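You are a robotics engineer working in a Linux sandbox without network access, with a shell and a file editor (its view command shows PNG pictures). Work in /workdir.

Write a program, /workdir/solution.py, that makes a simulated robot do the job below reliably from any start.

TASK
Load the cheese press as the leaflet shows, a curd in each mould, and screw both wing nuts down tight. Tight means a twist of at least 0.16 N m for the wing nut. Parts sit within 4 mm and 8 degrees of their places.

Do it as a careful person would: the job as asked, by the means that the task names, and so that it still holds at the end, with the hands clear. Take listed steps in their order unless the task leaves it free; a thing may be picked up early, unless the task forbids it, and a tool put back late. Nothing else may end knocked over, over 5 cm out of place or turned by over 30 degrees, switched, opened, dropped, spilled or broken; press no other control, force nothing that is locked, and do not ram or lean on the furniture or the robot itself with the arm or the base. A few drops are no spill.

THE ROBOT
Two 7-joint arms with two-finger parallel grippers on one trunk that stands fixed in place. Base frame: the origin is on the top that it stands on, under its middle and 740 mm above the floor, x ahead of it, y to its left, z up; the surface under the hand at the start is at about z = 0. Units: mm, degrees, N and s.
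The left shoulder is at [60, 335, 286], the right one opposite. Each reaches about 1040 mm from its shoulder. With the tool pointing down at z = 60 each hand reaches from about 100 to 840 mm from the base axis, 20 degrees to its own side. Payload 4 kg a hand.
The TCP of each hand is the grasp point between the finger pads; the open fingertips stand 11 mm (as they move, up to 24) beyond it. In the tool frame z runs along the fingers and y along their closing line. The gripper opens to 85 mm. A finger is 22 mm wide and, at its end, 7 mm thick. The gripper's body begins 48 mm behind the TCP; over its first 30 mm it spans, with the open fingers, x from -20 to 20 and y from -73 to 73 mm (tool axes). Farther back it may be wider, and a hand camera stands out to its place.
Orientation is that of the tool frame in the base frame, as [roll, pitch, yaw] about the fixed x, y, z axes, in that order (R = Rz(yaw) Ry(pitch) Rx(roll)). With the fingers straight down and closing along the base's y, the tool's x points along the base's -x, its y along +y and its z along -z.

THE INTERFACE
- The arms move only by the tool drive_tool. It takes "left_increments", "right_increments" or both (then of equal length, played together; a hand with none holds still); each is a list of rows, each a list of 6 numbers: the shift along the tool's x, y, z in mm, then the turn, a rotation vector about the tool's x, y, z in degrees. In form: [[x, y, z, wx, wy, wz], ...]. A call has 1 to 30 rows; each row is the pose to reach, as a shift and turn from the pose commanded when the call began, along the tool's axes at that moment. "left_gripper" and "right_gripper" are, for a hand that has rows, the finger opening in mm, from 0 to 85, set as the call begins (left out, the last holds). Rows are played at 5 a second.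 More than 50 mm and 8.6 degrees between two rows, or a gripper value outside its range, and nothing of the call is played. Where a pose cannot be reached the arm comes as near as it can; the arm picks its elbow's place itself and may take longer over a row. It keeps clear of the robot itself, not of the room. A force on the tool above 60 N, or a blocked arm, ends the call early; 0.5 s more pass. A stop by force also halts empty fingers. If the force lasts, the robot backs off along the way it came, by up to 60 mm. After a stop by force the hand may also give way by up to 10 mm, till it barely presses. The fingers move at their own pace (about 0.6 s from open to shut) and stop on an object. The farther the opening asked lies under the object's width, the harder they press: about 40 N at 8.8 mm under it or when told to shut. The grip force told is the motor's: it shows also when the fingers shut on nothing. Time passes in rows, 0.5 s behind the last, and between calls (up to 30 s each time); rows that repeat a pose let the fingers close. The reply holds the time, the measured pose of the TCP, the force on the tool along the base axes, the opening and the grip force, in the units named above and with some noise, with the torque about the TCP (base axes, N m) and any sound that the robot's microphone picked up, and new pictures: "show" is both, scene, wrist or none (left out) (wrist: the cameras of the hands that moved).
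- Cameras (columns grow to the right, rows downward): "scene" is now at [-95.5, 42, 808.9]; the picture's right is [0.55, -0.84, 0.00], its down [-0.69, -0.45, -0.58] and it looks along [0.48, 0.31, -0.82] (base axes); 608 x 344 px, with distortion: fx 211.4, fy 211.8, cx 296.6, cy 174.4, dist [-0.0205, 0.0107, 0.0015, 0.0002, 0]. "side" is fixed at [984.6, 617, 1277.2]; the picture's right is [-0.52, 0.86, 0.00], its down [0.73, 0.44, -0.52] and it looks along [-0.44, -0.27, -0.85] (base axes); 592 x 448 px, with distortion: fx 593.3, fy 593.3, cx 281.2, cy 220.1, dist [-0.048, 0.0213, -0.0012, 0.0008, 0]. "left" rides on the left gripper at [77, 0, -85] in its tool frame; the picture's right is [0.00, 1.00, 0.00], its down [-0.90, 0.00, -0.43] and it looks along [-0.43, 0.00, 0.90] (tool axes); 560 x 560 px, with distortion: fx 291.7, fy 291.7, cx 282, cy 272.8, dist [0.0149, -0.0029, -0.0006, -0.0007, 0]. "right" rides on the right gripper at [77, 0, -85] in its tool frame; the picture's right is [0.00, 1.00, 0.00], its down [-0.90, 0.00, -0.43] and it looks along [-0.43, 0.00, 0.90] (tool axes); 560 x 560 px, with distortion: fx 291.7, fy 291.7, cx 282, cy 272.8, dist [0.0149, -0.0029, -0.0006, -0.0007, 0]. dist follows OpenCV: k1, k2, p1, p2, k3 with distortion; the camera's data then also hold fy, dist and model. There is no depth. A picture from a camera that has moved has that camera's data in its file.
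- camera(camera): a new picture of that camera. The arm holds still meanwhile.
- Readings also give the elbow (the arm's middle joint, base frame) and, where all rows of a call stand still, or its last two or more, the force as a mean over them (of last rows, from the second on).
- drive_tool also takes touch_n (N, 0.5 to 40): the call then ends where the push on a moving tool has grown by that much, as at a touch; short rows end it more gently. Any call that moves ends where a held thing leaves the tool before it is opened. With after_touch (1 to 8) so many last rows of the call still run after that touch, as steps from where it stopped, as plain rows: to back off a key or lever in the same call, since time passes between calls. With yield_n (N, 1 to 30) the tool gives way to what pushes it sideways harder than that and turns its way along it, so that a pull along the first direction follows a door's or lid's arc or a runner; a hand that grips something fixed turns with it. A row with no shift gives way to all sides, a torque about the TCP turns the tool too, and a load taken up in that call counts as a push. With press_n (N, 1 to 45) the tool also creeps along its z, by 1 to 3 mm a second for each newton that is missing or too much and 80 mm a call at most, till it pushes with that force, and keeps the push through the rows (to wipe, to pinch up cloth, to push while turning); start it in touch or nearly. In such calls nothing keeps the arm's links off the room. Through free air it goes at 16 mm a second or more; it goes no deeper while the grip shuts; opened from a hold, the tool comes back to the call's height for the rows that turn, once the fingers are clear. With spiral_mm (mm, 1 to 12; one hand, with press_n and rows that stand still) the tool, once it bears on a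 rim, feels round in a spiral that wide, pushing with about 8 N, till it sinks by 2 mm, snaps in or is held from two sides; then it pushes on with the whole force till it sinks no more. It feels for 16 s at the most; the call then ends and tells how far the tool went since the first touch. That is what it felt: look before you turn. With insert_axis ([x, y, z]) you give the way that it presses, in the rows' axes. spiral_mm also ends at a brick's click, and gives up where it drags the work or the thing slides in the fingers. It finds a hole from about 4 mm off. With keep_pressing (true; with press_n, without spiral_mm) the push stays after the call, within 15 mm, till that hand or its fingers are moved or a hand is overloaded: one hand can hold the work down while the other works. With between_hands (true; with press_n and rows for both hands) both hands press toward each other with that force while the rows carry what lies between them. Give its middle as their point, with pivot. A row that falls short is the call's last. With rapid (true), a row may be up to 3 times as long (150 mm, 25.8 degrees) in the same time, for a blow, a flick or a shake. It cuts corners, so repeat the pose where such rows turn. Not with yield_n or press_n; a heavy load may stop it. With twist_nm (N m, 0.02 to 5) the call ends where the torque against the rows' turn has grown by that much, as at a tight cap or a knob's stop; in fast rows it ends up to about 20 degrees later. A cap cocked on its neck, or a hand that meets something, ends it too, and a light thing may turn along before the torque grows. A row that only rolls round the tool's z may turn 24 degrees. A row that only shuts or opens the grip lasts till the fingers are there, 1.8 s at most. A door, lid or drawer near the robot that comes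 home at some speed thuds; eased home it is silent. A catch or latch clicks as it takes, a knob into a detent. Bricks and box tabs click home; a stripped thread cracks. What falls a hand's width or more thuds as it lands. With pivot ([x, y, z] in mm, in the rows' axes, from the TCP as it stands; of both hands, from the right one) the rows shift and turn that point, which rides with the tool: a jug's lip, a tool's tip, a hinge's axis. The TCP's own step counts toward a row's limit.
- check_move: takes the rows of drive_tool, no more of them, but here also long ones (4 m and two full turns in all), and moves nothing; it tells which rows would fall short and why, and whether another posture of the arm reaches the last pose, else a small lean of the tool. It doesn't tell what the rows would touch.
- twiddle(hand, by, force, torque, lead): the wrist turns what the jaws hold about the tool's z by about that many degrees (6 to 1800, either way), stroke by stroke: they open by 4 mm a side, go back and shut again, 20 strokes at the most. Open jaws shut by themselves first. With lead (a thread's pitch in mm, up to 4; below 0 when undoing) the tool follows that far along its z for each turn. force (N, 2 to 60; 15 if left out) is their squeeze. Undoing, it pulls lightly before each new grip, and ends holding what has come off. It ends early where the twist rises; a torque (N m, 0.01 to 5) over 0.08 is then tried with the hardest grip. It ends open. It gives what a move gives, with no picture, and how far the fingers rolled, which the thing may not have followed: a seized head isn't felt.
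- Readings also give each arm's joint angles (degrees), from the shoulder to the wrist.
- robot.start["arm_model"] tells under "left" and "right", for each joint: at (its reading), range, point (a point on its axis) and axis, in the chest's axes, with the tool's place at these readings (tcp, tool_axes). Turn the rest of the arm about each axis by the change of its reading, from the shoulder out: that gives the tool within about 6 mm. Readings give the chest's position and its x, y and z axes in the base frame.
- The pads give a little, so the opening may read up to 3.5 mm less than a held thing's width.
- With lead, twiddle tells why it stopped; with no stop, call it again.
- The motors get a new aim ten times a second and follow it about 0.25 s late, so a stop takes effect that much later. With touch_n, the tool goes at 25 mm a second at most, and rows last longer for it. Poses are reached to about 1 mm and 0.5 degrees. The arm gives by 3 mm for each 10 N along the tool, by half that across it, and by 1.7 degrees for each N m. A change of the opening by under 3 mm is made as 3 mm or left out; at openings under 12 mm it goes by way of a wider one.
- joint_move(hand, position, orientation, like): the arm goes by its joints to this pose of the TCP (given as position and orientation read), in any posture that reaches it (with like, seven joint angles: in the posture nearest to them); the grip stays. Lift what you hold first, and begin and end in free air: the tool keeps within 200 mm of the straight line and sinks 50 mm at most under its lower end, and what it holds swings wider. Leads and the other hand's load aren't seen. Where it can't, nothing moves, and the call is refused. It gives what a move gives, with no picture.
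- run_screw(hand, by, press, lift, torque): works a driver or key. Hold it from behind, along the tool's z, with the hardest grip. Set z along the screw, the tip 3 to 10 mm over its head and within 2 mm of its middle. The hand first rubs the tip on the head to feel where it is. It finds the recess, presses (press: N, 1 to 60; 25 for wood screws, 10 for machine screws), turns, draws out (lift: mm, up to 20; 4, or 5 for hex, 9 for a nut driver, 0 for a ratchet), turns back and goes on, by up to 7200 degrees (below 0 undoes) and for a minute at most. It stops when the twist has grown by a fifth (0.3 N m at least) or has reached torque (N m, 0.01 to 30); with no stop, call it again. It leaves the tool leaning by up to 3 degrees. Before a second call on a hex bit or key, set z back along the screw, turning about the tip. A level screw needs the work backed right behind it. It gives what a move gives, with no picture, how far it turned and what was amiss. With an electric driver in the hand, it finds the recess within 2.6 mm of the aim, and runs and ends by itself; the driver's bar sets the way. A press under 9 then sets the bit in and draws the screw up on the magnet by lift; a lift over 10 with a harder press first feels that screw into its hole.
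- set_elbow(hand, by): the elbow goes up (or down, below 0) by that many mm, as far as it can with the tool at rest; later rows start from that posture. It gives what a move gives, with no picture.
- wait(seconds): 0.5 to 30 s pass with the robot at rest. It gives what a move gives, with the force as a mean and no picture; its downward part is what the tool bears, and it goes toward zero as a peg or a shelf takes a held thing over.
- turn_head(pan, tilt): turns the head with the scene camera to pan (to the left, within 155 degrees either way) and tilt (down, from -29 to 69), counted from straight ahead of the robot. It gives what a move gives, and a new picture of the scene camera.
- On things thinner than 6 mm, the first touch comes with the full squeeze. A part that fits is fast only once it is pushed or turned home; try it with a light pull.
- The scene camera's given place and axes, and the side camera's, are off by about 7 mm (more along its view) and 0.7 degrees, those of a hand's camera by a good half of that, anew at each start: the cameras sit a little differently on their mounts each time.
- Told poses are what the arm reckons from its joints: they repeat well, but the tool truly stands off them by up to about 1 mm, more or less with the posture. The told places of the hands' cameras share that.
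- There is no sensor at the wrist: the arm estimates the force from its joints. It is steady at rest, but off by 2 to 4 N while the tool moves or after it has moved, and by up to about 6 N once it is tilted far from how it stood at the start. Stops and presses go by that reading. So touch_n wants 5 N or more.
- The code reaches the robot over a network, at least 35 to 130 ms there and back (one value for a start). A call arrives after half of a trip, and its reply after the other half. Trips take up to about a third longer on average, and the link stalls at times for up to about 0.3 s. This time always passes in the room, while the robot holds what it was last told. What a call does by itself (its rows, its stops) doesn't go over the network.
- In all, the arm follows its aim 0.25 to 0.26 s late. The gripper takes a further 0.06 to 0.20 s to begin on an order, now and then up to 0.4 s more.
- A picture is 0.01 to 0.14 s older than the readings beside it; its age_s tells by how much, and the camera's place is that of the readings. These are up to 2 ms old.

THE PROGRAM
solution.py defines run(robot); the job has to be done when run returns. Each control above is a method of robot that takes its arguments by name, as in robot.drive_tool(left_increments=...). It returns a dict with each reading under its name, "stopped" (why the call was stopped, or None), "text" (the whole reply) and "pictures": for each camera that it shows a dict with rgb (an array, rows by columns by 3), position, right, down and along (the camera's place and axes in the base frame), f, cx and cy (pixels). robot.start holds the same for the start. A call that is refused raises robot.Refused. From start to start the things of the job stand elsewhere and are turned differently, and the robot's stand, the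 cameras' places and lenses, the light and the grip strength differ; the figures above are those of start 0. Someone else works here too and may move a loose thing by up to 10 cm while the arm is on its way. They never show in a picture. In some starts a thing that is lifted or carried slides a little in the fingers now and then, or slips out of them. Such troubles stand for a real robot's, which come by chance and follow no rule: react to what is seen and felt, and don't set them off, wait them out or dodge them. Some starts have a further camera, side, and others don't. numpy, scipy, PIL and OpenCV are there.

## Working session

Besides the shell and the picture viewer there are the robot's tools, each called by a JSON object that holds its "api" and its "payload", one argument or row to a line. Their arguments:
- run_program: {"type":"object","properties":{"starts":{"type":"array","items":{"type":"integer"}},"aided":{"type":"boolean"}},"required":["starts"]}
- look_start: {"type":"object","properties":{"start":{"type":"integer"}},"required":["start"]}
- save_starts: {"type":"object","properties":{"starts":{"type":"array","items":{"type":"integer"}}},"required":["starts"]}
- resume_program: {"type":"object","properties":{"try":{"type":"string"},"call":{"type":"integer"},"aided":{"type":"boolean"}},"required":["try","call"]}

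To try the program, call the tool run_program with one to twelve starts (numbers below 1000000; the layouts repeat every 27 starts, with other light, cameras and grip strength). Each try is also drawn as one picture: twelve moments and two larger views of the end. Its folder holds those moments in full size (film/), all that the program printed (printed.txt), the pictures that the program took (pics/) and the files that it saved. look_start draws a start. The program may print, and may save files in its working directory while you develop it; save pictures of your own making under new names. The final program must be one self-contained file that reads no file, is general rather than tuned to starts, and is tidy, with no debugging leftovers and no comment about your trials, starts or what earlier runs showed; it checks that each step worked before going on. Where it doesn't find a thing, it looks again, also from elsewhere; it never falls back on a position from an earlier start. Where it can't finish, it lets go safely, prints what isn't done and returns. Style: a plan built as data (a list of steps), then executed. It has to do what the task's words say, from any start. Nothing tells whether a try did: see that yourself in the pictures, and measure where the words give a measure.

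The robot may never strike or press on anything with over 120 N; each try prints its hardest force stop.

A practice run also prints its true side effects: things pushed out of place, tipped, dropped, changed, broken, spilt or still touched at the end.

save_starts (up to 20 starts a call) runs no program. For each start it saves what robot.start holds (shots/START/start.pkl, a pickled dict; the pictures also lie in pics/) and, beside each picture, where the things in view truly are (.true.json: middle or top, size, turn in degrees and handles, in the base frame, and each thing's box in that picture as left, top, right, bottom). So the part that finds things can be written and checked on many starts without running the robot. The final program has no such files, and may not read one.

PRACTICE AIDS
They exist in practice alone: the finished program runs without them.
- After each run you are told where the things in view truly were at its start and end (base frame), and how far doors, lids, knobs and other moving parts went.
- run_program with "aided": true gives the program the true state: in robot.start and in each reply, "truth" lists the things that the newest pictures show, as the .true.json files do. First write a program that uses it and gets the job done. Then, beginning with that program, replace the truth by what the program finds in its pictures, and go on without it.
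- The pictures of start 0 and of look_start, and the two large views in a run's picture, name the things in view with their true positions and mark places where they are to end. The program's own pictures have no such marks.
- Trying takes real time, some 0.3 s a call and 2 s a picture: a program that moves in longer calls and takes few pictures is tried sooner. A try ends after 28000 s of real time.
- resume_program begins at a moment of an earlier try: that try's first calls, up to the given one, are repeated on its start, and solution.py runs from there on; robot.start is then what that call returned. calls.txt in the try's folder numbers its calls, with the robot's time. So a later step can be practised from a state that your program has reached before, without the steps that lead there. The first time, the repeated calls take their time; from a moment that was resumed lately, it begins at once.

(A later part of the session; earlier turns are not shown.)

```bash
cd /workdir && sed -n 420,660p src/f_plan.py; cat src/g_bench.py
```

```text
        gaps = self.elbow_room(spots, part) - min(part.kind.radius, 50)
        return spots[gaps > 25, :2], gaps[gaps > 25]

    def elbow_room(self, points, part):
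        """How far points just over the table lie from other things and from a strip along its edge."""
        gaps = [thing.distance(points, 150.0) for thing in self.scene.besides(part)]
        return np.min([*gaps, self.scene.on_table(points) - 45], axis=0)

    def room_on_table(self, part, poses):
        """How much bare table there would be round the part at each of these poses."""
        footprints = np.array([carry(pose, part.kind.edges[::3, 0]) * [1, 1, 0] + 4 * UP for pose in poses])
        return self.elbow_room(footprints.reshape(-1, 3), part).reshape(len(poses), -1).min(1)

    def settings(self, grasp, part, spot, lying=False):
        """The tool poses that set the held part down at a spot, upright or lying, with their costs."""
        arm, options = grasp.arm, []
        headings = np.arange(0, 360, 15)
        for left in {0, 0 if lying else SELF_RIGHTING.get(part.kind, 0)}:
            lean = np.sign(grasp.lean) * (abs(grasp.lean) - 90 * lying - left)
            if abs(grasp.held[1, 2]) > 0.3:
                lean = heading_and_lean(grasp.pose)[1]
            if abs(lean) > 70 or (left and abs(grasp.lean) < 50):
                continue
            poses = np.array([tool_pose(np.zeros(3), heading, lean) for heading in headings])
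            corners = carry(poses[0] @ grasp.held, part.kind.corners)
            fall = max(0, corners[:, 2].min() - hand_over_table(poses[0], grasp.release))
            if fall > (10 if part.kind in SELF_RIGHTING else 0.5):
                continue
            middles = (poses @ grasp.held)[:, :3] @ np.r_[part.kind.middle, 1]
            poses = shifted(poses, np.c_[spot - middles[:, :2], np.full(len(poses), fall - corners[:, 2].min())])
            cost = self.rate(arm, poses, grasp.release, (0, 8, 20, 38, HOVER), ignore=[part])
            cost[self.room_on_table(part, poses @ grasp.held) < 15] = np.inf
            cost += left / 10 + fall / 4 + (lean / 60) ** 2 + np.array([self.travel(arm, grasp.pose, pose) for pose in poses])
            options += [(c, pose) for c, pose in zip(cost, poses) if np.isfinite(c)]
        return sorted(options, key=lambda option: option[0])

    def anywhere(self, grasp):
        """A tool pose that sets the held part down near by, standing or lying."""
        here = replace(grasp, pose=grasp.arm.aim)
        part = Thing(grasp.part.kind, here.pose @ grasp.held)
        for spot in self.handy_spots(part.middle[:2], part, grasp.arm, grasp.arm, 12):
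            for lying in (False, True):
                for _, goal in self.settings(here, part, spot, lying)[:1]:
                    return goal
        raise Trouble("there is no place to set the part down")

    def handy_spots(self, toward, part, giver, taker, count):
        """A few free spots, well apart, that are easy to reach for both arms and lie on the part's way."""
        spots, gaps = self.free_spots(part)
        reach = [np.linalg.norm(spots - arm.shoulder[:2], axis=1) for arm in (giver, taker)]
        way = np.linalg.norm(spots - part.middle[:2], axis=1) + np.linalg.norm(spots - toward, axis=1)
        effort = (way / 800 + np.maximum(0, 70 - gaps) / 30 + np.maximum(0, np.abs(reach[1] - 470) - 130) / 40
                  + np.maximum(0, np.abs(reach[0] - 520) - 170) / 60)
        chosen = []
        for spot in spots[np.argsort(effort)]:
            if len(chosen) < count and all(np.linalg.norm(spot - other) > 70 for other in chosen):
                chosen.append(spot)
        return chosen

    def takers(self, step, part):
        """The arms that could fit the part once they held it upright."""
        model, spot = Thing(part.kind, np.eye(4)), (0, UPRIGHT_HOLDS[part.kind].sides[0])
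        return [arm for arm in self.arms
                if any(self.seatings(step, self.grasp_at(arm, model, 0, lean, spot), part) for lean in (0, 24))]

    def by_table(self, step, part):
        """The best way to stand the part on the table so that it can go to its place from there, or None."""
        best, takers = None, self.takers(step, part)
        for arm in self.arms:
            grasps = sorted(self.grasps(arm, part), key=lambda grasp: -grasp.cost)
            grasps = {round(grasp.lean / 10): grasp for grasp in grasps if abs(grasp.lean) < 70 + SELF_RIGHTING.get(part.kind, 0)}
            grasps = sorted(grasps.values(), key=lambda grasp: grasp.cost + max(0, abs(grasp.lean) - 55) / 8)[:3]
            for taker in takers if grasps else ():
                for number, spot in enumerate(self.handy_spots(self.seat(step)[:2, 3], part, arm, taker, 8)):
                    if not best or number < 2:
                        best = cheapest([best, *(self.stopover(step, part, grasp, spot, taker) for grasp in grasps)])
        return best

    def stopover(self, step, part, grasp, spot, taker):
        for cost, goal in self.settings(grasp, part, spot)[:8 if part.kind.period else 1]:
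            with supposing(part, part.kind.resting(UPRIGHT, *spot, bearing((goal @ grasp.held)[:3, 0]))):
                onward = self.direct(step, part, [taker], (0,) if step.kind is NUT else (0, 24))
            if onward:
                return Carry(grasp, goal, 2 + grasp.cost + cost + onward.cost, False)
        return None

    def aside(self, step, part):
        """The best way to lay the part on its side where it is easy to stand up, or None."""
        best = None
        for arm in self.arms:
            grasps = sorted(self.grasps(arm, part) or self.rough_grasps(arm, part), key=lambda grasp: grasp.cost)
            for grasp in [grasp for grasp in grasps if part.tilt < 135 or abs(grasp.lean) < 140][:3]:
                for number, spot in enumerate(self.handy_spots(self.seat(step)[:2, 3], part, arm, arm, 8)):
                    if best and number > 1:
                        break
                    for cost, goal in self.settings(grasp, part, spot, lying=True)[::2]:
                        if not best or 5 + grasp.cost + cost < best.cost:
                            with supposing(part, goal @ grasp.held):
                                onward = [next_grasp.cost + cost for taker in self.arms
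                                          for next_grasp in self.grasps(taker, part, (-35, 35)) if abs(next_grasp.lean) < 60
                                          for cost, _ in self.settings(next_grasp, part, spot)[:1]]
                            best = cheapest([best, onward and Carry(grasp, goal, 4 + grasp.cost + cost + min(onward), False)])
        return best

    def by_dragging(self, step, part):
        """The best way to draw a long part over the table by one end till it can be taken by its middle, or None."""
        ends = part.kind.corners[:, 0].max() * np.array([-0.75, -0.5, 0.5, 0.75]) if part.kind in LONG_PARTS else ()
        grasps = [cheapest(self.grasps(arm, part, LEANS[:9], along)) for arm in self.arms for along in ends]
        best, least = None, min(10, self.room_on_table(part, [part.pose])[0] - 1)
        for length, way, yaw in product((50, 90, 140), range(0, 360, 30), (0, -18, 18, -36, 36)):
            move, drags = nudged(np.eye(4), part.middle, np.r_[length * level(way), yaw * UP]), []
            for grasp in filter(None, grasps):
                poses = np.array(straight(grasp.pose, move @ grasp.pose, 15, 4))
                if self.room_on_table(part, poses @ inverse(grasp.pose) @ part.pose).min() > least:
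                    cost = self.rate(grasp.arm, poses, grasp.release, (0, HOVER), ignore=[part]).max()
                    drags.append(Carry(grasp, poses[-1], 4 + grasp.cost + cost + length / 200, False, True))
            drag = cheapest(drags)
            if drag and drag.cost < (best.cost if best else np.inf):
                with supposing(part, move @ part.pose):
                    onward = [replace(grasp, cost=grasp.cost + 4) for arm in self.arms for grasp in self.grasps(arm, part)]
                    onward = cheapest([*onward, self.direct(step, part)])
                best = cheapest([best, onward and replace(drag, cost=drag.cost + onward.cost)])
        return best

    def by_tipping(self, step, part):
        """The best way to tip the bar over from its narrow side, or None."""
        options, across = [], level(bearing(part.axis))
        for way in (across, -across) if part.kind is BAR and part.tilt >= 50 else ():
            edge = part.middle + 10 * way - 18 * UP
            moves = np.array([nudged(np.eye(4), edge, np.r_[3 * UP, angle * np.cross(UP, way)]) for angle in (14, 28, 42, 90)])
            if self.room_on_table(part, moves[-1:] @ part.pose)[0] < 5:
                continue
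            for grasp in (grasp for arm in self.arms for grasp in self.rough_grasps(arm, part)):
                poses = np.r_[moves[:3] @ grasp.pose, [moves[2] @ shifted(grasp.pose, HOVER * UP)]]
                cost = self.rate(grasp.arm, poses, grasp.release, (0, 20), ignore=[part]).max()
                if np.isfinite(cost):
                    options.append(Carry(grasp, poses[2], 3 + grasp.cost + cost, False, True))
        return cheapest(options)

    def into_the_open(self, step, part):
        """The best way to take the part, as it lies, to a spot with more room round it, or None."""
        options = []
        for grasp in filter(None, (cheapest(self.grasps(arm, part) + self.rough_grasps(arm, part)) for arm in self.arms)):
            for spot in self.handy_spots(self.seat(step)[:2, 3], part, grasp.arm, grasp.arm, 10):
                shift = np.r_[spot - part.middle[:2], -part.corners[:, 2].min()]
                goals = np.array([nudged(grasp.pose, part.middle, np.r_[shift, yaw * UP]) for yaw in range(0, 360, 30)])
                cost = self.rate(grasp.arm, goals, grasp.release, (0, 8, 20, 38, HOVER), ignore=[part])
                cost[self.room_on_table(part, goals @ grasp.held) < 15] = np.inf
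                if np.isfinite(cost.min()) and np.linalg.norm(shift) > 50:
                    options.append(Carry(grasp, goals[cost.argmin()], 12 + grasp.cost + cost.min(), False))
                    break
        return cheapest(options)

    def choose(self, step, parts):
        """What to do next with one of these parts, or None."""
        for _ in range(6):
            best = None
            for way in (self.direct, self.by_table, self.aside, self.by_dragging, self.by_tipping, self.into_the_open):
                best = cheapest([best, *(way(step, part) for part in parts)])
                if best and best.cost < (5 if way == self.direct else 11):
                    break
            if not best or self.passable(step, best):
                return best
        return None

    def passable(self, step, option):
        """Whether the arm gets to the grasp and on from there. If not, these poses are shunned from now on."""
        grasp, arm = option.grasp, option.grasp.arm
        try:
            self.route(arm, arm.parking, shifted(grasp.pose, HOVER * UP), grasp.opening)
            if not option.dragged:
                over = shifted(option.goal, (step.over if option.final else LIFT) * UP)
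                self.route(arm, shifted(grasp.pose, LIFT * UP), over, grasp.hold.width, grasp.load, [grasp.part])
            return True
        except Blocked:
            self.shun(arm, grasp.pose)
            self.shun(arm, option.goal)
            return False

    def route(self, arm, start, end, opening, load=None, ignore=()):
        """Poses from start to end: straight up, round the shoulder no higher than is needed, and straight down."""
        tops = [thing.corners[:, 2].max() for thing in self.scene.loose(*LONG_PARTS, *SMALL_PARTS) if thing not in ignore]
        hanging = 25 if load is None else -(carry(start @ load.pose, load.kind.corners)[:, 2].min() - start[2, 3])
        floor = min(max(tops, default=25), 75) + 20 + hanging
        middle = (start[:3, 3] + end[:3, 3]) / 2
        sidesteps = [[shifted(end, 150 * level(way))] for way in range(0, 360, 45)]
        sidesteps += [[shifted(start, 150 * level(way))] for way in range(0, 360, 90)]
        detours = [[arm.from_polar([radius, bearing(middle - arm.shoulder), middle[2], twist, 0])]
                   for radius in (430, 300, 600) for twist in (0, 90, -90)]
        detours += [[shifted(start, 150 * level(a)), shifted(end, 170 * level(b))]
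                    for a in range(0, 360, 90) for b in range(0, 360, 60)]
        best, least = None, np.inf
        for number, stops in enumerate([[]] + sidesteps + detours):
            if best is not None and number > len(sidesteps) + 1:
                break
            corners = [start, *stops, end]
            way = np.array([start] + [pose for a, b in zip(corners, corners[1:]) for pose in arm.arc(a, b, 24, 7.6)])
            way[:, 2, 3] = floor if load is not None else np.maximum(floor, np.linspace(start[2, 3], end[2, 3], len(way)))
            if len(way) > least:
                continue
            poses = self.lifted(arm, way, start, end, opening, load, ignore)
            if poses is not None:
                cost = len(way) + np.maximum(0, poses[:, 2, 3] - way[0, 2, 3]).sum() / (60 if load is not None else 400)
                if cost < least:
                    best, least = poses, cost
                if not stops and (load is None or poses[:, 2, 3].max() < max(floor, end[2, 3]) + 45):
                    break
        if best is None:
            raise Blocked("there is no free way for the arm")
        return list(best)

    def lifted(self, arm, way, start, end, opening, load, ignore):
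        """The way, raised over what stands in it and joined to its start and end, or None."""
        margin, sag = (14, 0) if load is None else (8, SAG)
        heights, waiting = np.full(len(way), np.nan), np.arange(len(way))
        for lift in np.arange(0, 330, 15):
            poses = shifted(way[waiting], lift * UP)
            free = arm.ease(poses) > 0
            if free.any():
                free[free] = self.room(arm, shifted(poses[free], -sag * UP), opening, ignore, load, margin=margin) > 0
            heights[waiting[free]], waiting = poses[free, 2, 3], waiting[~free]
            if not len(waiting):
                break
        else:
            return None
        heights = np.lib.stride_tricks.sliding_window_view(np.pad(heights, 1, "edge"), 3).max(1)
        if load is not None:
            heights = np.minimum(np.maximum.accumulate(heights), np.maximum.accumulate(heights[::-1])[::-1])
        way = shifted(way, (heights - way[:, 2, 3])[:, None] * UP)
        ends = [start, *way, end]
        poses = np.array([pose for a, b in zip(ends, ends[1:]) for pose in straight(a, b, 30, 8.3)])
        room = self.room(arm, np.r_[poses, [start]], opening, ignore, load)
        return poses if arm.ease(poses).min() > min(0, arm.ease(start)) - 2 and room.min() > min(0, room[-1]) - 1 else None


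# ---------------------------------------------------------------- travelling, looking and searching

# Wrist radius, azimuth toward the other arm, twist and lean of the views from which the table is surveyed.
SURVEY = [(380, -35, 0, 0), (400, -30, -70, 15), (470, -30, 0, 25), (470, -4, 0, 25), (470, 22, 0, 25),
          (560, 0, 0, 40), (560, 25, 0, 40), (450, 48, 0, 25), (380, 68, 0, 0), (400, 35, 110, 0),
          (380, 38, 0, 0), (400, 35, -100, 0), (380, 0, 0, 0)]
# Further views, far across, for an arm that has to look for both.
ACROSS = [(600, 45, 0, 20), (600, 50, -45, 45), (600, 66, 0, 45), (600, 66, -50, 20), (600, 66, 50, 20)]
SURVEY_HEIGHT, SEARCH_HEIGHT = 315.0, 265.0


class Bench:
    """The arms and cameras at the table. One arm works at a time, while the other is parked."""

    def __init__(self, robot):
        self.link = Link(robot)
        self.arms = [Arm(self.link, side) for side in ("left", "right")]
        self.eyes = {"scene": Eye(7, 0.7), **{arm.side: Eye(3, 0.4, arm.blind) for arm in self.arms}}
        self.scene = Scene([arm.shoulder for arm in self.arms])
        self.planner = Planner(self.scene, self.arms)
        self.working = self.arms[0]
        self.grasp = None       # how the working hand holds its part
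        self.astray = None      # a thing that was not where it should be
        self.vouched = None     # a thing that a search has found where it had been missed

    def look(self):
        """A new view from the working hand."""
        arm = self.working
        view = View(self.link.call("camera", camera=arm.side)["pictures"][arm.side], self.eyes[arm.side], arm.pose)
        if self.grasp:
            view.load = [Thing(self.grasp.part.kind, arm.pose @ self.grasp.held)]
        return view

    def travel(self, arm, goal, opening=None):
        """Takes the hand to the goal by a free way, with what it holds."""
        if arm is not self.working:
            self.park()
            self.working = arm
        grasp = self.grasp
        opening = grasp.hold.width if grasp else opening or arm.opening
        try:
            poses = self.way_to(goal, opening)
            cramped = opening > arm.opening and self.planner.room(arm, [arm.aim, *poses], opening).min() < 0
            arm.cruise(poses, None if grasp or cramped else opening)
        except Blocked:
            self.planner.shun(arm, goal)
            raise
        if cramped and not grasp:
            arm.grip(opening)

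    def way_to(self, goal, opening):
        """A way that the working arm can follow. An empty hand first goes to its parking place where that helps."""
        arm, grasp = self.working, self.grasp
        if not grasp:
            with suppress(Blocked):
                if arm.strain() < 30:
                    return arm.checked(self.planner.route(arm, arm.aim, goal, opening))
            self.park()
        return arm.checked(self.planner.route(arm, arm.aim, goal, opening, grasp and grasp.load))

    def rise(self, height):
        """Lifts the working hand straight up toward this height, as far as there is room."""
        arm = self.working
        lift = self.planner.headroom(arm, arm.aim, arm.opening, height - arm.aim[2, 3])
        if lift > 0:
            arm.move(shifted(arm.aim, lift * UP), 25)

    def park(self):
        """Takes the working arm out of the way and restores its posture."""
        arm = self.working
        if np.linalg.norm(arm.aim[:3, 3] - arm.parking[:3, 3]) > 10:
            try:
                arm.cruise(self.planner.route(arm, arm.aim, arm.parking, arm.opening))
            except Trouble:
                arm.play(straight(arm.aim, shifted(arm.aim, max(0, SURVEY_HEIGHT - arm.aim[2, 3]) * UP), 25), touch_n=12)
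                if arm.aim[2, 3] < SEARCH_HEIGHT:
                    raise
                arm.swing_to(arm.parking)
        for _ in range(6 * (arm.strain() > 12)):
            with suppress(Trouble):
                return arm.swing_to(arm.parking)

    def round_of_views(self, twist=0.0):
        """Views from high over the whole table, as far as it is seen to reach."""
        views, arms = [], [arm for arm in self.arms if not arm.blind]
        for arm in arms:
            self.park()
            self.working, first = arm, len(views)
            for radius, azimuth, turned, lean in SURVEY if len(arms) > 1 else SURVEY[:7] + ACROSS + SURVEY[7:]:
                pose = arm.from_polar([radius, -arm.mirror * azimuth, SURVEY_HEIGHT, -arm.mirror * (turned + twist), lean])
                if len(views) > first:
                    chart = Chart(views, *TABLE_BOUNDS, self.scene.robot, cell=10)
                    if chart.at(chart.inside_table(), pose[:3, 3]) < -40:
                        continue
                if self.planner.room(arm, pose, 85) > 0:
                    arm.play(arm.arc(arm.aim, pose), 85, rest=2)
                    views.append(self.look())
            arm.play(arm.arc(arm.aim, arm.parking))
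        return views

    def survey(self):
        """Finds the press and all its parts."""
        for arm in self.arms:
            arm.move(shifted(arm.aim, max(0, 370 - arm.aim[2, 3]) * UP))
            arm.swing_to(arm.parking)
        views = [View(self.link.call("turn_head", pan=0, tilt=60)["pictures"]["scene"], self.eyes["scene"])]
        for twist in (0, 35):
            views += self.round_of_views(twist)
            self.scene.take_stock(views, self.eyes.values())
            if not self.scene.missing():
                break
        if not self.scene.of(BASE):
            raise Lost("the press base was not found")
        self.scene.placed["base"] = self.scene.of(BASE)[0]

    def views_of(self, point, count):
        """Views of a place from different sides."""
        views = []
        for arm, pose in self.planner.viewpoints(point, self.working, max(SEARCH_HEIGHT, point[2] + 75)):
            if len(views) < count and all(view.pose[:3, 2] @ pose[:3, :3] @ CAMERA[1] < 0.87 for view in views):
                with suppress(Trouble):
                    self.travel(arm, pose, 85)
                    views.append(self.look())
        return views

    def find(self, kind, around, instead=None):
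        """Looks for a thing, first round a place and then ever farther."""
        self.rise(SEARCH_HEIGHT)
        views = []
        for stage, (radius, least) in enumerate([(160, 0.35), (330, 0.3), (900, 0.25), (900, 0)]):
            if stage == 0:
                views += self.views_of(around, 3)
            elif stage == 1:
                places = around * [1, 1, 0] + 170 * level(np.arange(0, 360, 72))
                views += [view for place in places[self.scene.on_table(places) > 0] for view in self.views_of(place, 1)]
            else:
                views += self.round_of_views(35 * (stage - 2))
            found = self.scene.search(kind, views, around, radius, instead)
            if found and merit(found) > least:
                return found
        raise Lost(f"the {kind.name} was not found")

    def doubt(self, thing):
        """Notes that a thing was not met where it was expected."""
        self.astray = thing
        self.scene.missed.append(replace(thing))

    def miss(self, thing):
        """Breaks off because a view doesn't show the thing, unless several views have just shown it there."""
        if thing is not self.vouched and not self.working.blind:
            self.doubt(thing)
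            raise Trouble(f"the {thing.kind.name} is not where it was")

    def track_down(self, thing):
        """Finds a thing that is no longer where it was."""
        found = self.find(thing.kind, thing.middle, thing)
        self.astray, self.vouched = None, thing if np.linalg.norm(found.middle - thing.middle) < 3 else None
        self.scene.relocate(thing, found.pose)
        self.scene.lay_flat(thing)
```

```bash
cd /workdir && cat hook.py drop2.py st.py lg.sh ok.py; ls runs | tail -15; ls runs/044_start141 | head -20; cat runs/044_start141/printed.txt | head -40
```

```text
import pickle, sys, time, traceback
np.set_printoptions(suppress=True, precision=1, linewidth=220)
_N={'cheese follower':FOLLOWER,'cheese mould':MOULD,'cheese press base':BASE,'coil spring':SPRING,'fresh curd':CURD,'leaflet':LEAFLET,'pressing bar':BAR,'thick washer':WASHER,'whey tray':TRAY,'wing nut':NUT,'slate board':SLATE,'peg board':PEG_BOARD}
class _D: trail=[]; calls=0; pics=0; truth=[]; states=[]; job=None; f=None; t=0
def _log(*a):
    if _D.f is None: _D.f=open('log.txt','w')
    _D.f.write(f'[{_D.calls} p{_D.pics} {_D.t:.0f}s] '+' '.join(f'{x:.2f}' if isinstance(x,float) else str(x) for x in a)+'\n'); _D.f.flush()
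_print=print
def print(*a):
    _log('PRINT',*a)
    if not str(a[0]).endswith(': done'): _print(*a)
_call=Link.call
def _c(self,name,**k):
    r=_call(self,name,**k); _D.calls+=1; _D.t=r.get('time',_D.t)
    if r.get('pictures'): _D.pics+=1; _D.truth=r.get('truth',[])
    if r.get('stopped'): _log('  stop',r['stopped'][:70],'z',[r[s+'_position'][2] for s in('left','right')])
    if name=='check_move' and 'fall short' in r['text']: _log('  check',r['text'][:300])
    _D.trail.append({'name':name,'args':{a:b for a,b in k.items() if 'incre' not in a},**{a:b for a,b in r.items() if a not in('pictures','truth','text')},**({'text':r['text']} if name=='set_elbow' else {})})
    for key in r:
        if 'sound' in key or 'heard' in key: _log('  sound',r[key])
    return r
Link.call=_c
def _err(th):
    c=[t for t in _D.truth if _N[t['name']] is th.kind]
    if not c: return ''
    t=min(c,key=lambda t:np.linalg.norm(th.middle-t['centre']))
    m=th.middle if th.kind is not BASE else np.r_[th.middle[:2],t['centre'][2]]
    return f"err {m-t['centre']} ttilt {t['tilt']}"+(f" dyaw {(bearing(th.pose[:3,0])-t['yaw']+45)%90-45:.1f}" if th.kind.period else '')
_look=Bench.look
def _l(self):
    v=_look(self); sc=self.scene; names={id(t):n for n,t in sc.placed.items()}; fr=sys._getframe(1); st=[]
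    while fr: st.append(fr.f_code.co_name); fr=fr.f_back
    _D.states.append(dict(call=_D.calls,pic=_D.pics,by=[s for s in st if s[0] not in'_<'][:3],side=self.working.side,tool=v.tool,mount=v.eye.mount.copy(),tints=None,
        things=[(t.kind.name,t.pose.copy(),names.get(id(t))) for t in sc.things],held=self.grasp and (self.grasp.part.kind.name,self.grasp.held.copy()),truth=_D.truth,step=getattr(_D,'step',None)))
    pickle.dump(_D.states,open('states.pkl','wb')) if _D.pics%25==0 else 0
    return v
Bench.look=_l
def _wrap(cls,name,before=None,after=None):
    f=getattr(cls,name)
    def _g(self,*a,**k):
        b=before(self,*a,**k) if before else None
        r=f(self,*a,**k)
        if after: after(self,r,b,*a,**k)
        return r
    setattr(cls,name,_g)
def _adv(s,step): _D.step=step.name; _log('=====',step)
_wrap(Job,'fit_part',_adv); _wrap(Job,'tighten',_adv,lambda s,r,b,step:_log(' tight',r,s.scene.placed[step.name].pose[:3,3]))
_wrap(Bench,'survey',None,lambda s,r,b:_log('survey',len(s.scene.things),[k.name for k in s.scene.missing()],[e.mount[:3,3] for e in s.eyes.values()]))
_wrap(Planner,'choose',None,lambda s,r,b,*a:r and _log('plan',r.grasp.arm.side,r.grasp.part.middle,'tilt',round(r.grasp.part.tilt),'hl',np.array(heading_and_lean(r.grasp.pose)),'final' if r.final else r.goal[:3,3],'hl',np.array(heading_and_lean(r.goal)),float(r.cost)))
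_wrap(Scene,'refine',lambda s,t,*a:t.middle,lambda s,r,b,t,v,*a:_D.states and _D.states[-1]['by'][0]=='approach' and len(a)>0 and _log(' refine',t.kind.name,float(t.score),t.middle-b,'tilt',float(t.tilt),_err(t)))
_wrap(Hands,'pick',None,lambda s,r,b,*a:_log(' picked w',s.working.width,'F',s.working.reading('grasp_force'),'strain',float(s.working.strain())))
_fit=fit
def fit(things,*a,**k):
    _fit(things,*a,**k); _D.scores=[*getattr(_D,'scores',[])[-14:],[t.score for t in things]]
_sih=seen_in_hand
def seen_in_hand(load,view,m):
    p=_sih(load,view,m); sc=[x[0] for x in _D.scores[-len(m)-1:]]
    _log(' hold',float(sc[0]),*[float(max([0]+[c for c,h in zip(sc[1:],m) if h[i]])) for i in (1,0,2)],'d',carry(p,load.kind.middle)-load.middle,'rot',Rotation.from_matrix(p[:3,:3]@load.pose[:3,:3].T).as_rotvec(degrees=True),_err(Thing(load.kind,view.tool@p))); return p
_wrap(Scene,'fit_press',lambda s,v,u:u.middle,lambda s,r,b,v,u:_log(' press',r,*[f'{max(x):.2f}/{sum(x):.2f}' for x in _D.scores[-2-(r and u.kind is not BASE):]],u.kind.name,'d',(u.middle-b)[:2],_err(u)))
_wrap(Hands,'lower',None,lambda s,r,b,*a,**k:(abs(r)>.01 or k) and _log(' lower',k,float(r),'F',s.working.reading('ft_force')))
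_wrap(Hands,'offer',None,lambda s,r,b,*a,**k:r or _log(' OFFER failed'))
_wrap(Job,'seated',None,lambda s,r,b,step,p,v:_log(' seated',len(v),float(r.score),r.pose[:3,3]-s.planner.seat(step)[:3,3],_err(r)))
_rock=rock
def rock(t,*a):
    r=_rock(t,*a)
    if sys._getframe(1).f_code.co_name=='in_place': _log(' askew',float(r.score),r.middle-t.middle,float(r.tilt))
    return r
_wrap(Hands,'start_thread',None,lambda s,r,b,*a:_log(' thread',r,s.working.pose[:3,3],s.working.reading('ft_force')))
_wrap(Arm,'roll',None,lambda s,r,b,by,*a,**k:(by>0 or by==-10) and _log(' roll',float(by),'Tz',s.reading('wrist_torque')[2],'w',s.width,'q7',s.reading('joint angles')[6],s.reading('ft_force')))
_wrap(Arm,'play',None,lambda s,r,b,p,*a,**k:k.get('rest')==3 and sys._getframe(2).f_code.co_name=='start_thread' and _log('  rest',s.pose[:3,3],s.reading('ft_force')))
_wrap(Scene,'search',None,lambda s,r,b,kind,v,around,radius,*a:_log(' search',kind.name,len(v),radius,r and (r.middle,round(r.tilt),round(r.score,2),round(r.look,2),_err(r))))
_co=Job.carry_out
def _co2(s):
    try: _co(s)
    except Trouble: raise
    except Exception: _log(traceback.format_exc()); _print(traceback.format_exc()[-600:]); raise
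Job.carry_out=_co2
_run=run
def run(robot):
    t0=time.process_time()
    try: _run(robot)
    except Exception: _log(traceback.format_exc()); _print(traceback.format_exc()[-600:])
    finally:
        pickle.dump(_D.states,open('states.pkl','wb')); pickle.dump(_D.trail,open('trail.pkl','wb')); _log('END cpu',time.process_time()-t0)

_travel=Bench.travel; _dropped=set(); _rng=np.random.default_rng()
def _t(self,arm,goal,opening=None):
    g=self.grasp
    if g and _D.step not in _dropped and sys._getframe(1).f_code.co_name=='insert' and g.part.kind in LONG_PARTS:
        _dropped.add(_D.step); poses=self.way_to(goal,g.hold.width)
        if g.part.kind is TRAY:
            d=_rng.uniform(70,125); far=[p for p in poses if np.linalg.norm(p[:2,3]-goal[:2,3])>d]
            arm.follow(far); _log(' INJECT drop',g.part.kind.name,(arm.pose@g.held)[:3,3]); arm.grip(g.hold.width+14)
        else:
            top=shifted(arm.aim,50*UP); ax=(top@g.held)[:3,0]
            ends=[nudged(top,top[:3,3],np.r_[0,0,0,a*ax]) for a in(68,-68)]
            ok=[e for e in ends if arm.ease(np.array(straight(top,e))).min()>0 and self.planner.room(arm,straight(top,e),60).min()>0]
            if not ok: return _travel(self,arm,goal,opening)
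            arm.follow(straight(arm.aim,top)+straight(top,ok[0])); _log(' INJECT roll'); arm.grip(80); arm.move(shifted(ok[0],-40*ok[0][:3,2])); arm.move(shifted(top,40*UP))
        raise Dropped('injected')
    return _travel(self,arm,goal,opening)
Bench.travel=_t
from dev import *
import pickle
KINDS={k.name:k for k in NAMES.values()}
class Run:
    def __init__(s,run):
        s.run='runs/'+run if '/' not in run else run
        s.S=pickle.load(open(s.run+'/states.pkl','rb'))
        s.files=[f for f in sorted(glob.glob(s.run+'/pics/*.png'),key=lambda f:int(f.split('/')[-1].split('_')[0])) if not f.split('/')[-1].startswith('000')]
        s.eyes=new_eyes(); s.by={x['pic']:x for x in s.S}
        n=[x['pic'] for x in s.S if x['by'][0]=='round_of_views'][:26:2]
        for p in n: s.view(p)
    def view(s,pic):
        x=s.by[pic]; f=s.files[pic-1]; assert x['side'] in f,(f,x['side'])
        eye=s.eyes[x['side']]; eye.mount=x['mount'].copy(); v=View(picture(f),eye,x['tool']); v.x=x
        if x['held']: v.load=[Thing(KINDS[x['held'][0]],x['tool']@x['held'][1])]
        return v
    def scene(s,pic):
        sc=Scene([np.array([60,335,286.]),np.array([60,-335,286.])])
        for k,p,n in s.by[pic]['things']:
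            t=Thing(KINDS[k],p.copy()); sc.things.append(t)
            if n: sc.placed[n]=t
        sc.margin=np.full((500,375),100,np.float32)
        return sc
    def true(s,pic,thing):
        c=[t for t in s.by[pic]['truth'] if NAMES[t['name']] is thing.kind]
        return min(c,key=lambda t:np.linalg.norm(thing.middle-t['centre'])) if c else None
def overlay(v,things,others,centre,half,size=560,reach=3):
    uv,l=v.project(centre); sc=size/(2*half)
    im=cv2.resize(v.rgb[...,::-1].copy(),None,fx=sc,fy=sc,interpolation=cv2.INTER_CUBIC)
    for t in things:
        tr=trace(t,v,[o for o in [*things,*others] if o is not t],reach)
        if tr is None: continue
        for (u,w),o,s in zip(v.project(tr[0])[0],tr[2],tr[3]):
            c=(128,128,128) if s<.3 else (0,255,0) if abs(o)<.7 else (0,0,255) if o>0 else (255,0,0)
            cv2.circle(im,(int(((u+.5)*sc-.5)*8),int(((w+.5)*sc-.5)*8)),10,c,-1,shift=3)
    return cv2.getRectSubPix(im,(size,size),tuple(map(float,(uv+.5)*sc-.5)))
def ortho(v,pose,z,xr,yr,s=6):
    X,Y=np.meshgrid(np.arange(xr[0],xr[1],1/s),np.arange(yr[1],yr[0],-1/s))
    im=sample(v.rgb,v.project(carry(pose,np.stack([X,Y,X*0+z],-1)))[0])[...,::-1].copy()
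    for x in range(xr[0],xr[1],5):
        cv2.line(im,(int((x-xr[0])*s),0),(int((x-xr[0])*s),6),(0,255,255))
        if x%10==0: cv2.putText(im,str(x),(int((x-xr[0])*s)-8,18),0,.4,(0,255,255))
    for y in range(yr[0],yr[1],5):
        cv2.line(im,(0,int((yr[1]-y)*s)),(6,int((yr[1]-y)*s)),(0,255,255))
        if y%10==0: cv2.putText(im,str(y),(8,int((yr[1]-y)*s)+4),0,.4,(0,255,255))
    return im
#!/bin/sh
# lg.sh run from to [grep]
awk "/$2/{p=1} p&&/$3/{exit} p" runs/$1/log.txt | grep -E "${4:-.}" | sed -E 's/^\[([0-9]*) (p[0-9]*) [0-9]*s\]/\1\2/; s/ +/ /g; s/stopped in row//; s/the force on the tool changed by as.* z/touch/' | cut -c1-170
# ok.py NNN : summary of a batch from logs
import glob,sys,re
for r in sorted(glob.glob(f'runs/{sys.argv[1]}_*')):
    P=open(r+'/printed.txt').read().strip().split('\n'); print(r[5:],len(P)-1,P[-1][:60])
042_start76
043_start115
043_start125
043_start130
043_start98
044_start128
044_start132
044_start135
044_start136
044_start137
044_start138
044_start139
044_start140
044_start141
044_start142
calls.txt
film
film.png
log.txt
pics
printed.txt
solution.py
states.pkl
trail.pkl
fit the tray: the whey tray is not where it was
fit the tray: injected
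fit the tray: no hand can take it as it lies
fit the tray: no hand can take it as it lies
fit the tray: no hand can take it as it lies
fit the tray: no hand can take it as it lies
fit the tray: no hand can take it as it lies
fit the tray: no hand can take it as it lies
fit the tray: no hand can take it as it lies
fit the tray: no hand can take it as it lies
fit the tray: no hand can take it as it lies
fit the tray: no hand can take it as it lies
fit the tray: no hand can take it as it lies
fit the tray: no hand can take it as it lies
fit the tray: no hand can take it as it lies
fit the tray: no hand can take it as it lies
fit the tray: no hand can take it as it lies
fit the tray: no hand can take it as it lies
fit the tray: no hand can take it as it lies
fit the tray: no hand can take it as it lies
Stopped: no way was found to fit the tray. Not done: fit the tray, fit the first mould, fit the second mould, fit the first curd, fit the second curd, fit the first follower, fit the second follower, fit the bar, fit the first spring, fit the second spring, fit the first washer, fit the second washer, fit the first wing nut, tighten the first wing nut, fit the second wing nut, tighten the second wing nut.
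```

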